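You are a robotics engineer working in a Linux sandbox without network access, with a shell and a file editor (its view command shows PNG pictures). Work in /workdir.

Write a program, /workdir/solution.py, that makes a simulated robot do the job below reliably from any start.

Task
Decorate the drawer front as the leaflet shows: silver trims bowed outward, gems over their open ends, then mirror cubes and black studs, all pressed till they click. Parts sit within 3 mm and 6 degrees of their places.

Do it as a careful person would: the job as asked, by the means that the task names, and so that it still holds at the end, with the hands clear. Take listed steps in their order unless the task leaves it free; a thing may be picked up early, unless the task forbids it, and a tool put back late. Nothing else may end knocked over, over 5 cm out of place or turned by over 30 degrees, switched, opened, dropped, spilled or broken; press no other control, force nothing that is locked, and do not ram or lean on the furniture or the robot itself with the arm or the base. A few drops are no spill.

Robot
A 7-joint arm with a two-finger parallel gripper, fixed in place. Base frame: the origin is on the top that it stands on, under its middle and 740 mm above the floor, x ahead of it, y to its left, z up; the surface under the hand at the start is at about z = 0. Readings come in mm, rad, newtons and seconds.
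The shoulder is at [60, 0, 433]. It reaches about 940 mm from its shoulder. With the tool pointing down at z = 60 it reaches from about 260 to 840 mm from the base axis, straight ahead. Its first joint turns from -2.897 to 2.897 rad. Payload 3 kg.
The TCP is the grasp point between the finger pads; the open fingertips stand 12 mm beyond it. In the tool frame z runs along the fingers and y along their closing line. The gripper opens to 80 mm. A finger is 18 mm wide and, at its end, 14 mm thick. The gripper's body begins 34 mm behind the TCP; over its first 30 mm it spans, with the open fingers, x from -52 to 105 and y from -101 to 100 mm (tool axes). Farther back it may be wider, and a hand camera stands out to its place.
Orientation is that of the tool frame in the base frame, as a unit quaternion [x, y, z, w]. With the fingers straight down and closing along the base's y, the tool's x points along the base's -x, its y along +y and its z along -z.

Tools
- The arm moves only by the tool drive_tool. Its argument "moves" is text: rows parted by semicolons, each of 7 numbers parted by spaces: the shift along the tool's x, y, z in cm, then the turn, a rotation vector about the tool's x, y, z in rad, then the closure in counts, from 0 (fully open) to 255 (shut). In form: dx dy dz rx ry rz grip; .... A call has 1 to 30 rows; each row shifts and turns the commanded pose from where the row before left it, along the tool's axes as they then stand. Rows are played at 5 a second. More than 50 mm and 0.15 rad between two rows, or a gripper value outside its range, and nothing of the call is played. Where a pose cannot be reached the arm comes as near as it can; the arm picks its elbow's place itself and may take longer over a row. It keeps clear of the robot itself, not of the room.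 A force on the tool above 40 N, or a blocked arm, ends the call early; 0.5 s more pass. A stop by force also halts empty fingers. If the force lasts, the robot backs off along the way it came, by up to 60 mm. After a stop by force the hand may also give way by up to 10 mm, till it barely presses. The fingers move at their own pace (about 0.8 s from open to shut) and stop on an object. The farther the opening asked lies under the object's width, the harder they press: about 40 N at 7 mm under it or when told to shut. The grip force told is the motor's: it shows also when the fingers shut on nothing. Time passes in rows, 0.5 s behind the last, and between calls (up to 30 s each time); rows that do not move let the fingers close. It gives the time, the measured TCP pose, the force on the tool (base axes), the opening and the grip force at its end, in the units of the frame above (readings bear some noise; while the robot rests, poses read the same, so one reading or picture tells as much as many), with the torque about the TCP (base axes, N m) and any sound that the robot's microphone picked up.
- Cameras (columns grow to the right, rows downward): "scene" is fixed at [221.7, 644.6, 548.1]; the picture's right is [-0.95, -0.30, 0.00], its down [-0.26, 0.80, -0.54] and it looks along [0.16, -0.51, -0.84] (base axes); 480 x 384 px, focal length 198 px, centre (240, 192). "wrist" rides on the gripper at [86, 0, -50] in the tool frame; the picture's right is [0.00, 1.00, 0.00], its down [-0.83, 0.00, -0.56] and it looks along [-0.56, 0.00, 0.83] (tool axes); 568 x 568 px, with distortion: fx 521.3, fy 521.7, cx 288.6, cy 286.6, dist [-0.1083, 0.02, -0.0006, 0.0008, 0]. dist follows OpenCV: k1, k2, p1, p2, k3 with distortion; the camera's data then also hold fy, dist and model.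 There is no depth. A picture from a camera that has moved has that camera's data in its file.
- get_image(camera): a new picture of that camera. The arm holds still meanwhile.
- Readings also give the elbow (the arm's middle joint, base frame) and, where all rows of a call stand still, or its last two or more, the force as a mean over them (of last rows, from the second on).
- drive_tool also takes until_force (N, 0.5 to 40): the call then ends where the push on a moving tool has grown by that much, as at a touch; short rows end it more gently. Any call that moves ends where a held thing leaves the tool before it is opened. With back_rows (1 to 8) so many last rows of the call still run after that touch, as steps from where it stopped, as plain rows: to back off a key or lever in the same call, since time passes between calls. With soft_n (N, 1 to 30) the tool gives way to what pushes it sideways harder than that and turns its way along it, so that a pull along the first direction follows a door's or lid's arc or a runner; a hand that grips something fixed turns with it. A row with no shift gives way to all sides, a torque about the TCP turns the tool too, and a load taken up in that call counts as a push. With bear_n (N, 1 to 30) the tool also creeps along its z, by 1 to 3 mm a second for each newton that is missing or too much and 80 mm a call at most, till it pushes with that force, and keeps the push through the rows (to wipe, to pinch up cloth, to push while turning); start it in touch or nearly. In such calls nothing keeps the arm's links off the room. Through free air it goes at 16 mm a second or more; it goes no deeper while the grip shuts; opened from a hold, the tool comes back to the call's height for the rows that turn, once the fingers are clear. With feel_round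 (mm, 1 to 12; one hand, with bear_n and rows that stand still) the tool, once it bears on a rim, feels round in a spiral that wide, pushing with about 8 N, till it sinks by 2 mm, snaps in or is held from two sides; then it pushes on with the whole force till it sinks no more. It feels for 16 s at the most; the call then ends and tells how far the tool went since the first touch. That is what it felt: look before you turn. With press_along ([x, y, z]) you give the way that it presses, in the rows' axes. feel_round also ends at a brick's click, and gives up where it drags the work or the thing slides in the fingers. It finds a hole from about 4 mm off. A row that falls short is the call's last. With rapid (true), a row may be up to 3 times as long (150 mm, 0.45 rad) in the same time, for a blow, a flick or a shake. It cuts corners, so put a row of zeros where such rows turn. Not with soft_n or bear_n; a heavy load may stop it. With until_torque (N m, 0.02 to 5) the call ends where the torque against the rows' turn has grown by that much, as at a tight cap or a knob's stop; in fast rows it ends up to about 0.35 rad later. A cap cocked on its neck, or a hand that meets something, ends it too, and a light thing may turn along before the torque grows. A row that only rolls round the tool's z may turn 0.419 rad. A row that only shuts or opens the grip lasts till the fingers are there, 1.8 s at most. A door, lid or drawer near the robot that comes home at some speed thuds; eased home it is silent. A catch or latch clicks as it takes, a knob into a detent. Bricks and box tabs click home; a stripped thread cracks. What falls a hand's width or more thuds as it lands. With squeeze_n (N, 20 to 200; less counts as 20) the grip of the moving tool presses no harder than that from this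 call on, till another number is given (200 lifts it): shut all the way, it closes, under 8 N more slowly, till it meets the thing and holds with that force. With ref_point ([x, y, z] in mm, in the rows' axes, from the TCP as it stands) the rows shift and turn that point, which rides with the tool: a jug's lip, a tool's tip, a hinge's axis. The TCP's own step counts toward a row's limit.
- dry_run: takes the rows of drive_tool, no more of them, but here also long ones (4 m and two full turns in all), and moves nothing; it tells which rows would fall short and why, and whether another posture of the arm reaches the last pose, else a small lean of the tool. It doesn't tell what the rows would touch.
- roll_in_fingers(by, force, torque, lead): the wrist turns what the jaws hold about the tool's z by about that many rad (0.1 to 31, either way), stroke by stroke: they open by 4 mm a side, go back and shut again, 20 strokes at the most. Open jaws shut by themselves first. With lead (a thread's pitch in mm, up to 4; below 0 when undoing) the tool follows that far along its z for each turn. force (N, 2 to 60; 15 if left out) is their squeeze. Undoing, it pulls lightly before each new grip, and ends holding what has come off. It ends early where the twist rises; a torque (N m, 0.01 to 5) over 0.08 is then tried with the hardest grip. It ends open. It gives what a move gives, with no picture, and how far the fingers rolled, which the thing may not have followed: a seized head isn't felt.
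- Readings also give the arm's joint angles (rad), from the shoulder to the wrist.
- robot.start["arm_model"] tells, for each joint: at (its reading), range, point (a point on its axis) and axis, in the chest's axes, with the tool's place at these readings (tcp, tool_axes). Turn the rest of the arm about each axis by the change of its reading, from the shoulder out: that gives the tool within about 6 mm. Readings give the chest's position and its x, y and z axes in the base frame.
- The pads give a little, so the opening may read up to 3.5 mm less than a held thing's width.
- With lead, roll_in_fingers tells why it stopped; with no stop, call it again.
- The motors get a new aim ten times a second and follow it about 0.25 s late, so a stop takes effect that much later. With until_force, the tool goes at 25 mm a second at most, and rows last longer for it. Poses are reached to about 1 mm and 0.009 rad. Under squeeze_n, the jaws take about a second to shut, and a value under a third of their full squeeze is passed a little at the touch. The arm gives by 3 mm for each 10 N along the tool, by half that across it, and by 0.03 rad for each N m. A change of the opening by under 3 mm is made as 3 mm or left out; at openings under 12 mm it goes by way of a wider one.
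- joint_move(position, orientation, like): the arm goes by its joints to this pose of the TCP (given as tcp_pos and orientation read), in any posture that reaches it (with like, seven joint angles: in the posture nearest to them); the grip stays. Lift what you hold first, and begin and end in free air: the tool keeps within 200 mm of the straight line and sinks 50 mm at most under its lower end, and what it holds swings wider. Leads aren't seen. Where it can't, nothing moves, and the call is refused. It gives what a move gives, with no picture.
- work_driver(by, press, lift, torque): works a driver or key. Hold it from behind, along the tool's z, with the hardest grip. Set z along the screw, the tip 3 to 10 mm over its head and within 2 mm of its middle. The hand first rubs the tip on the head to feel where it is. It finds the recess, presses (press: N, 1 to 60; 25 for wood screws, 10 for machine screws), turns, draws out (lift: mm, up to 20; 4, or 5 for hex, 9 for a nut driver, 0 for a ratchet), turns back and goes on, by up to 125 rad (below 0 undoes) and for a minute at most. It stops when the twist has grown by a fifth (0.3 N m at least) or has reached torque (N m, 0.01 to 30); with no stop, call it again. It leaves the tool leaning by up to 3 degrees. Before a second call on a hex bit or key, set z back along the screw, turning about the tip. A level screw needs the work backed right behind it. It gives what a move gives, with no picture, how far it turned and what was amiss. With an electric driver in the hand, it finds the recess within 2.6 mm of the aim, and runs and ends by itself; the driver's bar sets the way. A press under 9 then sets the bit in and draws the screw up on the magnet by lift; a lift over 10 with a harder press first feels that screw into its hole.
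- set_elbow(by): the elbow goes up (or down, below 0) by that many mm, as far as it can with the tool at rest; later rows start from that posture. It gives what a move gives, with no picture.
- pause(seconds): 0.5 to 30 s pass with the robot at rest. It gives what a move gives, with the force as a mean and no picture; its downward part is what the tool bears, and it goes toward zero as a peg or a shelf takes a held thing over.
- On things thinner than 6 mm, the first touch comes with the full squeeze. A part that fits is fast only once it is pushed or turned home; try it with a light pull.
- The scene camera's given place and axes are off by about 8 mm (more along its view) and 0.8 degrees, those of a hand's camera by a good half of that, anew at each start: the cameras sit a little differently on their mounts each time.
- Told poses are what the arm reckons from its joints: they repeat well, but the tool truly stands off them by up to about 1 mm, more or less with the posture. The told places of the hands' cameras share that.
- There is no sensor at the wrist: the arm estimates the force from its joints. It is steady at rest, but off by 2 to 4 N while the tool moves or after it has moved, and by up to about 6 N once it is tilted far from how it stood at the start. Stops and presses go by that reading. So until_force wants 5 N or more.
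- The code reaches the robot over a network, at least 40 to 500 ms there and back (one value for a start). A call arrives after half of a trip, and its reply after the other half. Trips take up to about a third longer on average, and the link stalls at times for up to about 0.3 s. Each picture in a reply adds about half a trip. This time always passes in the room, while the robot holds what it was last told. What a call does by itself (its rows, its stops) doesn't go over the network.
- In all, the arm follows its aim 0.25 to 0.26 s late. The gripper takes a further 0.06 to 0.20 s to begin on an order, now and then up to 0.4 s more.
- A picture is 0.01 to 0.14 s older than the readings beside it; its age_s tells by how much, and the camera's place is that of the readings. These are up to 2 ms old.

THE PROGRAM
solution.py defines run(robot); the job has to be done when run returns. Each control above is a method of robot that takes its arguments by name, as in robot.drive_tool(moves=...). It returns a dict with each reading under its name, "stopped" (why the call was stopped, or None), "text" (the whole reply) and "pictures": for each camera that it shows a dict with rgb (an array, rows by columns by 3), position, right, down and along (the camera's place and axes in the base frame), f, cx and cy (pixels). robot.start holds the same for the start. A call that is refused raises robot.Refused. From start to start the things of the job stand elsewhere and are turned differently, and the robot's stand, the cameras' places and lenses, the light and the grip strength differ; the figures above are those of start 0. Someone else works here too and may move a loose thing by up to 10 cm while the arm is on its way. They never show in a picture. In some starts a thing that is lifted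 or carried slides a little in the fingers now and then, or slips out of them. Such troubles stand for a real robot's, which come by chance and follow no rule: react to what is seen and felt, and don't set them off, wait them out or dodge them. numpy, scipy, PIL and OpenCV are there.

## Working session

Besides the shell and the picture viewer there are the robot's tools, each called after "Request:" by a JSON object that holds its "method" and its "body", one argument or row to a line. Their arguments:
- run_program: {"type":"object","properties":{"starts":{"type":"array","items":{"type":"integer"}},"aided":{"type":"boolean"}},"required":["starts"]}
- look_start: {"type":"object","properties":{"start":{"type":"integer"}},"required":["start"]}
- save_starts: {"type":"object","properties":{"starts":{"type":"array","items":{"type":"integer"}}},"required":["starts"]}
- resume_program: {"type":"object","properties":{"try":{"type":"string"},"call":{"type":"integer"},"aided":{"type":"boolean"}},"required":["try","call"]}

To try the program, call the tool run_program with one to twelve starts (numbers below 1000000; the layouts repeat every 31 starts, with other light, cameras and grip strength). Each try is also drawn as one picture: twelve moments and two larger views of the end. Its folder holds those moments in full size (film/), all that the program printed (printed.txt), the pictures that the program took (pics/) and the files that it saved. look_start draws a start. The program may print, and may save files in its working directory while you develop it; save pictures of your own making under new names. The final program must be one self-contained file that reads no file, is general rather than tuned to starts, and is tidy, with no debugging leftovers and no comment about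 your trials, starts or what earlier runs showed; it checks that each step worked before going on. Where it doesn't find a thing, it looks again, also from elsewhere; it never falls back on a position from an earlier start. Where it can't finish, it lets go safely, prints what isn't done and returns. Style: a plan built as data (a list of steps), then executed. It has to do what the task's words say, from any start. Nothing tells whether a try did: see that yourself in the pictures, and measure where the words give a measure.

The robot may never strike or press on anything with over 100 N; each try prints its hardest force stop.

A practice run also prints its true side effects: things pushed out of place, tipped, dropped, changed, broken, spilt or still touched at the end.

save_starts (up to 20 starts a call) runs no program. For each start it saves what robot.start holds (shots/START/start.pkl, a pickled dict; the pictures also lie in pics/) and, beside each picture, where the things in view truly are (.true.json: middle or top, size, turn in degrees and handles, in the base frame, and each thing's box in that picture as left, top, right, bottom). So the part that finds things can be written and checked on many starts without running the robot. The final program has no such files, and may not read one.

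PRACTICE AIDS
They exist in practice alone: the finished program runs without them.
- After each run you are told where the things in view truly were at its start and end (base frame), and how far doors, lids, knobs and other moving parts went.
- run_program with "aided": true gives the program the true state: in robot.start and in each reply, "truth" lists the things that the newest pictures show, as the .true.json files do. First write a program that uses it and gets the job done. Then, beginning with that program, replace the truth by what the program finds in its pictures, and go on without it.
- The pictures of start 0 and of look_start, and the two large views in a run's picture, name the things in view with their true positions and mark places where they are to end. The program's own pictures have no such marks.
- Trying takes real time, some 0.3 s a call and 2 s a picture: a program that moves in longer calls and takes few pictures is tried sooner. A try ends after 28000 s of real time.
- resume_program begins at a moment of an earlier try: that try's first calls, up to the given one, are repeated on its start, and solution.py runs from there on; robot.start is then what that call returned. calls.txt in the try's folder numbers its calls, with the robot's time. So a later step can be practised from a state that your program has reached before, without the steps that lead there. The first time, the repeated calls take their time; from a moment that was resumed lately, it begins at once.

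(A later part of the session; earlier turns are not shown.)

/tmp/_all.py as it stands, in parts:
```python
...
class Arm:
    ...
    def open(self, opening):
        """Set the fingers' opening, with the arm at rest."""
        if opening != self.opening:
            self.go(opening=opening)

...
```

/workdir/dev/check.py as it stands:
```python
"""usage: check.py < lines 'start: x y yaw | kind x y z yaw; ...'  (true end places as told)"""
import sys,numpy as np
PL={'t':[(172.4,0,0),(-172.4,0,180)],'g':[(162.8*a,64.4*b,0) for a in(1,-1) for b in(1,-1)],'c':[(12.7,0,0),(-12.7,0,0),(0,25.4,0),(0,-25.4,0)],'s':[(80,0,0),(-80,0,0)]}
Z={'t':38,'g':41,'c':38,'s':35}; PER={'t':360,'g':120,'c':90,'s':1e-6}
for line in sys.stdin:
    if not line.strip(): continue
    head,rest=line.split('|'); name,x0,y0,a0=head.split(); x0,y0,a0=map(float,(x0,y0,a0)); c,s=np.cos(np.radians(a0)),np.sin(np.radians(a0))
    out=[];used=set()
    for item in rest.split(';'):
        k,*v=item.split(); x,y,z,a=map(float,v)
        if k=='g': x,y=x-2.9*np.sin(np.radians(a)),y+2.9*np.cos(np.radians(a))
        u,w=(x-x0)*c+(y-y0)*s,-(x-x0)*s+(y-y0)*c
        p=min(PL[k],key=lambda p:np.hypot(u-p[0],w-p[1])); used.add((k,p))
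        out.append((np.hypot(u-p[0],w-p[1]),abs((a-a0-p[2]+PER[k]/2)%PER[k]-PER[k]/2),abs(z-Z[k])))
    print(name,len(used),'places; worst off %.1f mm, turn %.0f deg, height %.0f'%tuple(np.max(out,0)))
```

Request:
{"method": "run_program", "body": {
  "starts": [351,352,353,354,355,356,357,358,359,360]
}}

```text
start 351: the program ran to its end; ended at 685 s after 412 calls; force stops 0; side effects: none; picture: runs/041_start351/film.png
truly, at the start (base frame, mm): bowed trim middle [234.0, 645.0, 22.0], turned -94.0 degrees; bowed trim middle [236.0, 45.0, 22.0], turned -86.0 degrees; gem plug middle [364.0, 663.0, 25.0], turned 32.0 degrees; gem plug middle [399.0, 93.0, 25.0], turned -152.0 degrees; gem plug middle [432.0, -15.0, 25.0], turned -61.0 degrees; mirror cube middle [410.0, 535.0, 22.0], turned -98.0 degrees; mirror cube middle [404.0, 388.0, 22.0], turned -26.0 degrees; mirror cube middle [410.0, 230.0, 22.0], turned -88.0 degrees; mirror cube middle [410.0, 155.0, 22.0], turned -83.0 degrees; black gem stud middle [225.0, -40.0, 19.0], turned -90.0 degrees; drawer front middle [260.0, 345.0, 24.0], turned -90.0 degrees; green project board middle [305.0, 345.0, 13.0], turned -90.0 degrees
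truly, at the end (base frame, mm): bowed trim middle [260.0, 518.0, 38.0], turned 90.0 degrees; bowed trim middle [258.0, 173.0, 38.0], turned -91.0 degrees; gem plug middle [326.0, 506.0, 41.0], turned 30.0 degrees; gem plug middle [198.0, 507.0, 41.0], turned 30.0 degrees; gem plug middle [325.0, 185.0, 41.0], turned 149.0 degrees; gem plug middle [197.0, 186.0, 41.0], turned 150.0 degrees; mirror cube middle [285.0, 346.0, 38.0], turned -90.0 degrees; mirror cube middle [260.0, 333.0, 38.0], turned 0.0 degrees; mirror cube middle [260.0, 359.0, 38.0], turned 0.0 degrees; mirror cube middle [235.0, 346.0, 38.0], turned -90.0 degrees; black gem stud middle [260.0, 266.0, 35.0], turned 118.0 degrees; black gem stud middle [260.0, 426.0, 35.0], turned -90.0 degrees; drawer front middle [260.0, 346.0, 24.0], turned -90.0 degrees; green project board middle [305.0, 346.0, 13.0], turned -90.0 degrees; leaflet middle [577.0, 345.0, 133.0], turned -90.0 degrees
the left trim: the fingers touched something on the way down to the trim
All parts are fitted.

start 352: the program ran to its end; ended at 902 s after 582 calls; force stops 0; side effects: none; picture: runs/041_start352/film.png
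truly, at the start (base frame, mm): bowed trim middle [234.0, 645.0, 22.0], turned -94.0 degrees; bowed trim middle [236.0, 45.0, 22.0], turned -86.0 degrees; gem plug middle [398.0, 630.0, 25.0], turned -160.0 degrees; gem plug middle [299.0, 737.0, 25.0], turned -79.0 degrees; gem plug middle [421.0, 96.0, 25.0], turned -121.0 degrees; gem plug middle [370.0, -63.0, 25.0], turned 118.0 degrees; mirror cube middle [398.0, 570.0, 22.0], turned -159.0 degrees; mirror cube middle [393.0, 388.0, 22.0], turned -160.0 degrees; mirror cube middle [389.0, 260.0, 22.0], turned 44.0 degrees; mirror cube middle [400.0, 170.0, 22.0], turned 36.0 degrees; black gem stud middle [236.0, 716.0, 19.0], turned -31.0 degrees; leaflet middle [577.0, 345.0, 133.0], turned -90.0 degrees; green project board middle [305.0, 345.0, 13.0], turned -90.0 degrees; drawer front middle [260.0, 345.0, 24.0], turned -90.0 degrees
truly, at the end (base frame, mm): bowed trim middle [258.0, 517.0, 38.0], turned 92.0 degrees; bowed trim middle [259.0, 171.0, 38.0], turned -89.0 degrees; gem plug middle [197.0, 179.0, 41.0], turned 30.0 degrees; gem plug middle [325.0, 505.0, 41.0], turned 31.0 degrees; gem plug middle [197.0, 505.0, 41.0], turned 30.0 degrees; gem plug middle [325.0, 184.0, 41.0], turned 150.0 degrees; mirror cube middle [234.0, 344.0, 38.0], turned 180.0 degrees; mirror cube middle [260.0, 332.0, 38.0], turned -180.0 degrees; mirror cube middle [260.0, 357.0, 38.0], turned 0.0 degrees; mirror cube middle [285.0, 344.0, 38.0], turned 0.0 degrees; black gem stud middle [260.0, 424.0, 35.0], turned -58.0 degrees; black gem stud middle [260.0, 264.0, 35.0], turned -39.0 degrees; drawer front middle [260.0, 344.0, 24.0], turned -90.0 degrees; green project board middle [305.0, 345.0, 13.0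], turned -90.0 degrees; leaflet middle [577.0, 345.0, 133.0], turned -90.0 degrees
the left trim: the part slipped out of the fingers
the left trim: the trim has slid in the fingers
the far right gem: the gem has slid in the fingers
All parts are fitted.

start 353: the program ran to its end; ended at 927 s after 581 calls; force stops 0; side effects: none; picture: runs/041_start353/film.png
truly, at the start (base frame, mm): bowed trim middle [256.0, 609.0, 22.0], turned -126.0 degrees; bowed trim middle [236.0, -5.0, 22.0], turned -86.0 degrees; gem plug middle [445.0, 646.0, 25.0], turned -101.0 degrees; gem plug middle [432.0, 17.0, 25.0], turned -160.0 degrees; gem plug middle [284.0, -177.0, 13.0], turned -23.0 degrees; mirror cube middle [410.0, 554.0, 22.0], turned 94.0 degrees; mirror cube middle [416.0, 370.0, 22.0], turned -108.0 degrees; mirror cube middle [409.0, 203.0, 22.0], turned 151.0 degrees; mirror cube middle [415.0, 73.0, 22.0], turned 103.0 degrees; drawer front middle [260.0, 295.0, 24.0], turned -90.0 degrees; green project board middle [305.0, 295.0, 13.0], turned -90.0 degrees; leaflet middle [577.0, 295.0, 133.0], turned -90.0 degrees
truly, at the end (base frame, mm): bowed trim middle [258.0, 467.0, 38.0], turned 91.0 degrees; bowed trim middle [258.0, 121.0, 38.0], turned -92.0 degrees; gem plug middle [320.0, 457.0, 41.0], turned -90.0 degrees; gem plug middle [192.0, 131.0, 41.0], turned -90.0 degrees; gem plug middle [325.0, 129.0, 41.0], turned 30.0 degrees; gem plug middle [196.0, 455.0, 41.0], turned 29.0 degrees; mirror cube middle [234.0, 294.0, 38.0], turned 90.0 degrees; mirror cube middle [259.0, 307.0, 38.0], turned -180.0 degrees; mirror cube middle [259.0, 282.0, 38.0], turned 90.0 degrees; mirror cube middle [285.0, 294.0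, 38.0], turned 90.0 degrees; black gem stud middle [259.0, 374.0, 35.0], turned 145.0 degrees; black gem stud middle [259.0, 214.0, 35.0], turned -36.0 degrees; drawer front middle [259.0, 294.0, 24.0], turned -90.0 degrees; green project board middle [305.0, 295.0, 13.0], turned -90.0 degrees; leaflet middle [577.0, 295.0, 133.0], turned -90.0 degrees
the far left gem: the gem has slid in the fingers
the near left gem: the gem has slid in the fingers
All parts are fitted.

start 354: the program ran to its end; ended at 878 s after 549 calls; force stops 0; side effects: none; picture: runs/041_start354/film.png
truly, at the start (base frame, mm): bowed trim middle [234.0, 645.0, 22.0], turned -94.0 degrees; bowed trim middle [236.0, 45.0, 22.0], turned -86.0 degrees; gem plug middle [406.0, 401.0, 25.0], turned 19.0 degrees; gem plug middle [410.0, 730.0, 25.0], turned -170.0 degrees; gem plug middle [340.0, 68.0, 25.0], turned 42.0 degrees; gem plug middle [418.0, -55.0, 25.0], turned -92.0 degrees; mirror cube middle [409.0, 592.0, 22.0], turned -36.0 degrees; mirror cube middle [399.0, 518.0, 22.0], turned -168.0 degrees; mirror cube middle [396.0, 234.0, 22.0], turned -97.0 degrees; mirror cube middle [407.0, 139.0, 22.0], turned -171.0 degrees; black gem stud middle [209.0, 809.0, 9.0], turned -18.0 degrees; drawer front middle [260.0, 345.0, 24.0], turned -90.0 degrees; green project board middle [305.0, 345.0, 13.0], turned -90.0 degrees
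truly, at the end (base frame, mm): bowed trim middle [261.0, 517.0, 38.0], turned 89.0 degrees; bowed trim middle [260.0, 172.0, 38.0], turned -91.0 degrees; gem plug middle [198.0, 179.0, 41.0], turned 30.0 degrees; gem plug middle [326.0, 510.0, 41.0], turned 150.0 degrees; gem plug middle [322.0, 182.0, 41.0], turned -90.0 degrees; gem plug middle [193.0, 508.0, 41.0], turned -90.0 degrees; mirror cube middle [235.0, 345.0, 38.0], turned 0.0 degrees; mirror cube middle [261.0, 357.0, 38.0], turned -90.0 degrees; mirror cube middle [261.0, 332.0, 38.0], turned -90.0 degrees; mirror cube middle [286.0, 345.0, 38.0], turned 180.0 degrees; black gem stud middle [260.0, 425.0, 35.0], turned -13.0 degrees; black gem stud middle [261.0, 265.0, 35.0], turned -89.0 degrees; drawer front middle [261.0, 345.0, 24.0], turned -90.0 degrees; green project board middle [305.0, 345.0, 13.0], turned -90.0 degrees; leaflet middle [577.0, 345.0, 133.0], turned -90.0 degrees
the far right gem: the gem has slid in the fingers
the far right gem: the gem has slid in the fingers
the right stud: the part slipped out of the fingers
All parts are fitted.

start 355: the program ran to its end; ended at 870 s after 501 calls; force stops 0; side effects: none; picture: runs/041_start355/film.png
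truly, at the start (base frame, mm): bowed trim middle [215.0, 603.0, 22.0], turned -118.0 degrees; bowed trim middle [236.0, -5.0, 22.0], turned -86.0 degrees; gem plug middle [367.0, 561.0, 25.0], turned 15.0 degrees; gem plug middle [435.0, 661.0, 25.0], turned -50.0 degrees; gem plug middle [408.0, -99.0, 25.0], turned 36.0 degrees; gem plug middle [316.0, -130.0, 25.0], turned 120.0 degrees; mirror cube middle [402.0, 510.0, 22.0], turned -3.0 degrees; mirror cube middle [404.0, 322.0, 22.0], turned 153.0 degrees; mirror cube middle [410.0, 180.0, 22.0], turned -88.0 degrees; mirror cube middle [406.0, 91.0, 22.0], turned 82.0 degrees; black gem stud middle [225.0, 680.0, 19.0], turned -90.0 degrees; drawer front middle [260.0, 295.0, 24.0], turned -90.0 degrees; green project board middle [305.0, 295.0, 13.0], turned -90.0 degrees
truly, at the end (base frame, mm): bowed trim middle [258.0, 467.0, 38.0], turned 91.0 degrees; bowed trim middle [261.0, 122.0, 38.0], turned -90.0 degrees; gem plug middle [325.0, 455.0, 41.0], turned 30.0 degrees; gem plug middle [197.0, 455.0, 41.0], turned 30.0 degrees; gem plug middle [326.0, 129.0, 41.0], turned 30.0 degrees; gem plug middle [193.0, 131.0, 41.0], turned -90.0 degrees; mirror cube middle [235.0, 295.0, 38.0], turned 0.0 degrees; mirror cube middle [260.0, 282.0, 38.0], turned 90.0 degrees; mirror cube middle [260.0, 307.0, 38.0], turned 0.0 degrees; mirror cube middle [286.0, 295.0, 38.0], turned 90.0 degrees; black gem stud middle [260.0, 375.0, 35.0], turned -88.0 degrees; black gem stud middle [260.0, 215.0, 35.0], turned 65.0 degrees; drawer front middle [260.0, 295.0, 24.0], turned -90.0 degrees; green project board middle [305.0, 295.0, 13.0], turned -90.0 degrees
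the near right gem: the gem has slid in the fingers
the far left gem: the gem has slid in the fingers
All parts are fitted.

start 356: the program ran to its end; ended at 867 s after 501 calls; force stops 1, the hardest at 40 N; side effects: none; picture: runs/041_start356/film.png
truly, at the start (base frame, mm): bowed trim middle [234.0, 545.0, 22.0], turned -94.0 degrees; bowed trim middle [236.0, -55.0, 22.0], turned -86.0 degrees; gem plug middle [330.0, 588.0, 25.0], turned -14.0 degrees; gem plug middle [383.0, 714.0, 14.0], turned -167.0 degrees; gem plug middle [450.0, -118.0, 25.0], turned 35.0 degrees; gem plug middle [299.0, -228.0, 13.0], turned 11.0 degrees; mirror cube middle [413.0, 480.0, 22.0], turned 74.0 degrees; mirror cube middle [402.0, 384.0, 22.0], turned 122.0 degrees; mirror cube middle [410.0, 130.0, 22.0], turned -88.0 degrees; mirror cube middle [401.0, 42.0, 22.0], turned 58.0 degrees; black gem stud middle [230.0, 604.0, 19.0], turned -33.0 degrees; black gem stud middle [224.0, -117.0, 19.0], turned 171.0 degrees; drawer front middle [260.0, 245.0, 24.0], turned -90.0 degrees; green project board middle [305.0, 245.0, 13.0], turned -90.0 degrees
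truly, at the end (base frame, mm): bowed trim middle [259.0, 417.0, 38.0], turned 91.0 degrees; bowed trim middle [260.0, 72.0, 38.0], turned -89.0 degrees; gem plug middle [197.0, 79.0, 41.0], turned 30.0 degrees; gem plug middle [325.0, 405.0, 41.0], turned 30.0 degrees; gem plug middle [326.0, 79.0, 41.0], turned 30.0 degrees; gem plug middle [197.0, 410.0, 41.0], turned 151.0 degrees; mirror cube middle [234.0, 245.0, 38.0], turned 90.0 degrees; mirror cube middle [260.0, 258.0, 38.0], turned 180.0 degrees; mirror cube middle [260.0, 232.0, 38.0], turned 0.0 degrees; mirror cube middle [285.0, 245.0, 38.0], turned 90.0 degrees; black gem stud middle [260.0, 325.0, 35.0], turned -29.0 degrees; black gem stud middle [260.0, 165.0, 35.0], turned -128.0 degrees; drawer front middle [260.0, 245.0, 24.0], turned -90.0 degrees; green project board middle [305.0, 245.0, 13.0], turned -90.0 degrees; leaflet middle [577.0, 245.0, 133.0], turned -90.0 degrees
the far left gem: the gem has slid in the fingers
the near left gem: the gem has slid in the fingers
All parts are fitted.

start 357: the program ran to its end; ended at 787 s after 479 calls; force stops 0; side effects: none; picture: runs/041_start357/film.png
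truly, at the start (base frame, mm): bowed trim middle [232.0, 557.0, 22.0], turned -53.0 degrees; bowed trim middle [236.0, -55.0, 22.0], turned -86.0 degrees; gem plug middle [439.0, 279.0, 25.0], turned -119.0 degrees; gem plug middle [381.0, 634.0, 25.0], turned 128.0 degrees; gem plug middle [317.0, -215.0, 13.0], turned -19.0 degrees; gem plug middle [427.0, -172.0, 25.0], turned -42.0 degrees; mirror cube middle [410.0, 435.0, 22.0], turned -98.0 degrees; mirror cube middle [410.0, 360.0, 22.0], turned -93.0 degrees; mirror cube middle [402.0, 155.0, 22.0], turned -59.0 degrees; mirror cube middle [406.0, 21.0, 22.0], turned 144.0 degrees; black gem stud middle [209.0, 718.0, 9.0], turned -27.0 degrees; black gem stud middle [207.0, -108.0, 19.0], turned -163.0 degrees; drawer front middle [260.0, 245.0, 24.0], turned -90.0 degrees; green project board middle [305.0, 245.0, 13.0], turned -90.0 degrees; leaflet middle [577.0, 245.0, 133.0], turned -90.0 degrees
truly, at the end (base frame, mm): bowed trim middle [261.0, 417.0, 38.0], turned 89.0 degrees; bowed trim middle [261.0, 71.0, 38.0], turned -89.0 degrees; gem plug middle [326.0, 79.0, 41.0], turned 31.0 degrees; gem plug middle [198.0, 84.0, 41.0], turned 150.0 degrees; gem plug middle [193.0, 407.0, 41.0], turned -90.0 degrees; gem plug middle [322.0, 407.0, 41.0], turned -89.0 degrees; mirror cube middle [286.0, 244.0, 38.0], turned -90.0 degrees; mirror cube middle [260.0, 257.0, 38.0], turned 180.0 degrees; mirror cube middle [260.0, 232.0, 38.0], turned -90.0 degrees; mirror cube middle [235.0, 244.0, 38.0], turned -180.0 degrees; black gem stud middle [260.0, 324.0, 35.0], turned -29.0 degrees; black gem stud middle [260.0, 164.0, 35.0], turned -103.0 degrees; drawer front middle [260.0, 244.0, 24.0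], turned -90.0 degrees; green project board middle [305.0, 245.0, 13.0], turned -90.0 degrees; leaflet middle [577.0, 245.0, 133.0], turned -90.0 degrees
the right cube: the cube has slid in the fingers
All parts are fitted.

start 358: the program ran to its end; ended at 734 s after 397 calls; force stops 0; side effects: none; picture: runs/041_start358/film.png
truly, at the start (base frame, mm): bowed trim middle [678.0, 343.0, 22.0], turned 63.0 degrees; bowed trim middle [269.0, -64.0, 22.0], turned -131.0 degrees; gem plug middle [777.0, 234.0, 25.0], turned -179.0 degrees; gem plug middle [846.0, 320.0, 25.0], turned 143.0 degrees; gem plug middle [394.0, -137.0, 25.0], turned -152.0 degrees; gem plug middle [332.0, -247.0, 25.0], turned 167.0 degrees; mirror cube middle [739.0, 159.0, 22.0], turned -143.0 degrees; mirror cube middle [705.0, 97.0, 22.0], turned 81.0 degrees; mirror cube middle [523.0, -57.0, 22.0], turned -133.0 degrees; mirror cube middle [470.0, -110.0, 22.0], turned -128.0 degrees; black gem stud middle [226.0, -139.0, 19.0], turned -93.0 degrees; drawer front middle [499.0, 131.0, 24.0], turned -135.0 degrees; green project board middle [530.0, 99.0, 13.0], turned -135.0 degrees; leaflet middle [722.0, -93.0, 133.0], turned -135.0 degrees
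truly, at the end (base frame, mm): bowed trim middle [621.0, 253.0, 38.0], turned 45.0 degrees; bowed trim middle [376.0, 9.0, 38.0], turned -135.0 degrees; gem plug middle [657.0, 202.0, 41.0], turned -135.0 degrees; gem plug middle [567.0, 293.0, 41.0], turned -134.0 degrees; gem plug middle [426.0, -28.0, 41.0], turned -135.0 degrees; gem plug middle [340.0, 62.0, 41.0], turned 105.0 degrees; mirror cube middle [516.0, 113.0, 38.0], turned -135.0 degrees; mirror cube middle [507.0, 140.0, 38.0], turned 135.0 degrees; mirror cube middle [489.0, 122.0, 38.0], turned -135.0 degrees; mirror cube middle [480.0, 149.0, 38.0], turned -135.0 degrees; black gem stud middle [555.0, 187.0, 35.0], turned 84.0 degrees; black gem stud middle [442.0, 74.0, 35.0], turned -89.0 degrees; drawer front middle [498.0, 131.0, 24.0], turned -135.0 degrees; green project board middle [531.0, 99.0, 13.0], turned -135.0 degrees
All parts are fitted.

start 359: the program ran to its end; ended at 665 s after 390 calls; force stops 0; side effects: none; picture: runs/041_start359/film.png
truly, at the start (base frame, mm): bowed trim middle [234.0, 545.0, 22.0], turned -94.0 degrees; bowed trim middle [236.0, -55.0, 22.0], turned -86.0 degrees; gem plug middle [402.0, 357.0, 25.0], turned -178.0 degrees; gem plug middle [422.0, 671.0, 25.0], turned 90.0 degrees; gem plug middle [434.0, -57.0, 25.0], turned -38.0 degrees; gem plug middle [268.0, -231.0, 13.0], turned 7.0 degrees; mirror cube middle [410.0, 435.0, 22.0], turned -98.0 degrees; mirror cube middle [429.0, 280.0, 22.0], turned -43.0 degrees; mirror cube middle [410.0, 130.0, 22.0], turned -88.0 degrees; mirror cube middle [410.0, 55.0, 22.0], turned -83.0 degrees; black gem stud middle [248.0, 674.0, 19.0], turned -132.0 degrees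; black gem stud middle [225.0, -140.0, 19.0], turned -90.0 degrees; leaflet middle [577.0, 245.0, 133.0], turned -90.0 degrees; drawer front middle [260.0, 245.0, 24.0], turned -90.0 degrees; green project board middle [305.0, 245.0, 13.0], turned -90.0 degrees
truly, at the end (base frame, mm): bowed trim middle [259.0, 416.0, 38.0], turned 90.0 degrees; bowed trim middle [258.0, 71.0, 38.0], turned -89.0 degrees; gem plug middle [196.0, 78.0, 41.0], turned 30.0 degrees; gem plug middle [320.0, 407.0, 41.0], turned -89.0 degrees; gem plug middle [325.0, 84.0, 41.0], turned 149.0 degrees; gem plug middle [196.0, 404.0, 41.0], turned 30.0 degrees; mirror cube middle [285.0, 244.0, 38.0], turned -90.0 degrees; mirror cube middle [259.0, 231.0, 38.0], turned 180.0 degrees; mirror cube middle [259.0, 257.0, 38.0], turned 0.0 degrees; mirror cube middle [234.0, 244.0, 38.0], turned -90.0 degrees; black gem stud middle [259.0, 164.0, 35.0], turned -130.0 degrees; black gem stud middle [259.0, 324.0, 35.0], turned -90.0 degrees; drawer front middle [259.0, 244.0, 24.0], turned -90.0 degrees; green project board middle [305.0, 245.0, 13.0], turned -90.0 degrees; leaflet middle [577.0, 245.0, 133.0], turned -90.0 degrees
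All parts are fitted.

start 360: the program ran to its end; ended at 821 s after 482 calls; force stops 0; side effects: none; picture: runs/041_start360/film.png
truly, at the start (base frame, mm): bowed trim middle [234.0, 645.0, 22.0], turned -94.0 degrees; bowed trim middle [236.0, 45.0, 22.0], turned -86.0 degrees; gem plug middle [422.0, 662.0, 25.0], turned -59.0 degrees; gem plug middle [408.0, 760.0, 25.0], turned 75.0 degrees; gem plug middle [439.0, -27.0, 25.0], turned 20.0 degrees; gem plug middle [285.0, -42.0, 25.0], turned 116.0 degrees; mirror cube middle [427.0, 519.0, 22.0], turned 128.0 degrees; mirror cube middle [410.0, 460.0, 22.0], turned -93.0 degrees; mirror cube middle [415.0, 244.0, 22.0], turned 23.0 degrees; mirror cube middle [410.0, 155.0, 22.0], turned -83.0 degrees; black gem stud middle [225.0, 730.0, 19.0], turned -90.0 degrees; black gem stud middle [225.0, -40.0, 19.0], turned -90.0 degrees; drawer front middle [260.0, 345.0, 24.0], turned -90.0 degrees
truly, at the end (base frame, mm): bowed trim middle [261.0, 517.0, 38.0], turned 89.0 degrees; bowed trim middle [262.0, 171.0, 38.0], turned -91.0 degrees; gem plug middle [198.0, 184.0, 41.0], turned 151.0 degrees; gem plug middle [326.0, 505.0, 41.0], turned 29.0 degrees; gem plug middle [198.0, 510.0, 41.0], turned 151.0 degrees; gem plug middle [326.0, 184.0, 41.0], turned 149.0 degrees; mirror cube middle [286.0, 345.0, 38.0], turned 90.0 degrees; mirror cube middle [260.0, 357.0, 38.0], turned 0.0 degrees; mirror cube middle [260.0, 332.0, 38.0], turned 0.0 degrees; mirror cube middle [235.0, 345.0, 38.0], turned -90.0 degrees; black gem stud middle [260.0, 425.0, 35.0], turned -88.0 degrees; black gem stud middle [260.0, 265.0, 35.0], turned -60.0 degrees; drawer front middle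 [260.0, 345.0, 24.0], turned -90.0 degrees; green project board middle [305.0, 345.0, 13.0], turned -90.0 degrees; leaflet middle [577.0, 345.0, 133.0], turned -90.0 degrees
the left trim: the fingers did not close on the trim as expected
All parts are fitted.
```

```bash
cd /workdir && python dev/check.py <<'EOF'
351 260 346 -90|t 260 518 38 90;t 258 173 38 -91;g 326 506 41 30;g 198 507 41 30;g 325 185 41 149;g 197 186 41 150;c 285 346 38 -90;c 260 333 38 0;c 260 359 38 0;c 235 346 38 -90;s 260 266 35 0;s 260 426 35 0
352 260 344 -90|t 258 517 38 92;t 259 171 38 -89;g 197 179 41 30;g 325 505 41 31;g 197 505 41 30;g 325 184 41 150;c 234 344 38 180;c 260 332 38 180;c 260 357 38 0;c 285 344 38 0;s 260 424 35 0;s 260 264 35 0
353 259 294 -90|t 258 467 38 91;t 258 121 38 -92;g 320 457 41 -90;g 192 131 41 -90;g 325 129 41 30;g 196 455 41 29;c 234 294 38 90;c 259 307 38 180;c 259 282 38 90;c 285 294 38 90;s 259 374 35 0;s 259 214 35 0
354 261 345 -90|t 261 517 38 89;t 260 172 38 -91;g 198 179 41 30;g 326 510 41 150;g 322 182 41 -90;g 193 508 41 -90;c 235 345 38 0;c 261 357 38 -90;c 261 332 38 -90;c 286 345 38 180;s 260 425 35 0;s 261 265 35 0
355 260 295 -90|t 258 467 38 91;t 261 122 38 -90;g 325 455 41 30;g 197 455 41 30;g 326 129 41 30;g 193 131 41 -90;c 235 295 38 0;c 260 282 38 90;c 260 307 38 0;c 286 295 38 90;s 260 375 35 0;s 260 215 35 0
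356 260 245 -90|t 259 417 38 91;t 260 72 38 -89;g 197 79 41 30;g 325 405 41 30;g 326 79 41 30;g 197 410 41 151;c 234 245 38 90;c 260 258 38 180;c 260 232 38 0;c 285 245 38 90;s 260 325 35 0;s 260 165 35 0
357 260 244 -90|t 261 417 38 89;t 261 71 38 -89;g 326 79 41 31;g 198 84 41 150;g 193 407 41 -90;g 322 407 41 -89;c 286 244 38 -90;c 260 257 38 180;c 260 232 38 -90;c 235 244 38 180;s 260 324 35 0;s 260 164 35 0
358 498 131 -135|t 621 253 38 45;t 376 9 38 -135;g 657 202 41 -135;g 567 293 41 -134;g 426 -28 41 -135;g 340 62 41 105;c 516 113 38 -135;c 507 140 38 135;c 489 122 38 -135;c 480 149 38 -135;s 555 187 35 0;s 442 74 35 0
359 259 244 -90|t 259 416 38 90;t 258 71 38 -89;g 196 78 41 30;g 320 407 41 -89;g 325 84 41 149;g 196 404 41 30;c 285 244 38 -90;c 259 231 38 180;c 259 257 38 0;c 234 244 38 -90;s 259 164 35 0;s 259 324 35 0
360 260 345 -90|t 261 517 38 89;t 262 171 38 -91;g 198 184 41 151;g 326 505 41 29;g 198 510 41 151;g 326 184 41 149;c 286 345 38 90;c 260 357 38 0;c 260 332 38 0;c 235 345 38 -90;s 260 425 35 0;s 260 265 35 0
EOF
python -c "
from PIL import Image
im=Image.open('runs/041_start352/film.png').crop((0,600,1280,1000)); im.save('/tmp/end352.png')"
```

```text
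351 12 places; worst off 2.1 mm, turn 1 deg, height 0
352 12 places; worst off 2.1 mm, turn 2 deg, height 0
353 12 places; worst off 1.2 mm, turn 2 deg, height 0
354 12 places; worst off 1.2 mm, turn 1 deg, height 0
355 12 places; worst off 2.0 mm, turn 1 deg, height 0
356 12 places; worst off 1.1 mm, turn 1 deg, height 0
357 12 places; worst off 1.2 mm, turn 1 deg, height 0
358 12 places; worst off 1.6 mm, turn 1 deg, height 0
359 12 places; worst off 1.2 mm, turn 1 deg, height 0
360 12 places; worst off 2.6 mm, turn 1 deg, height 0
```

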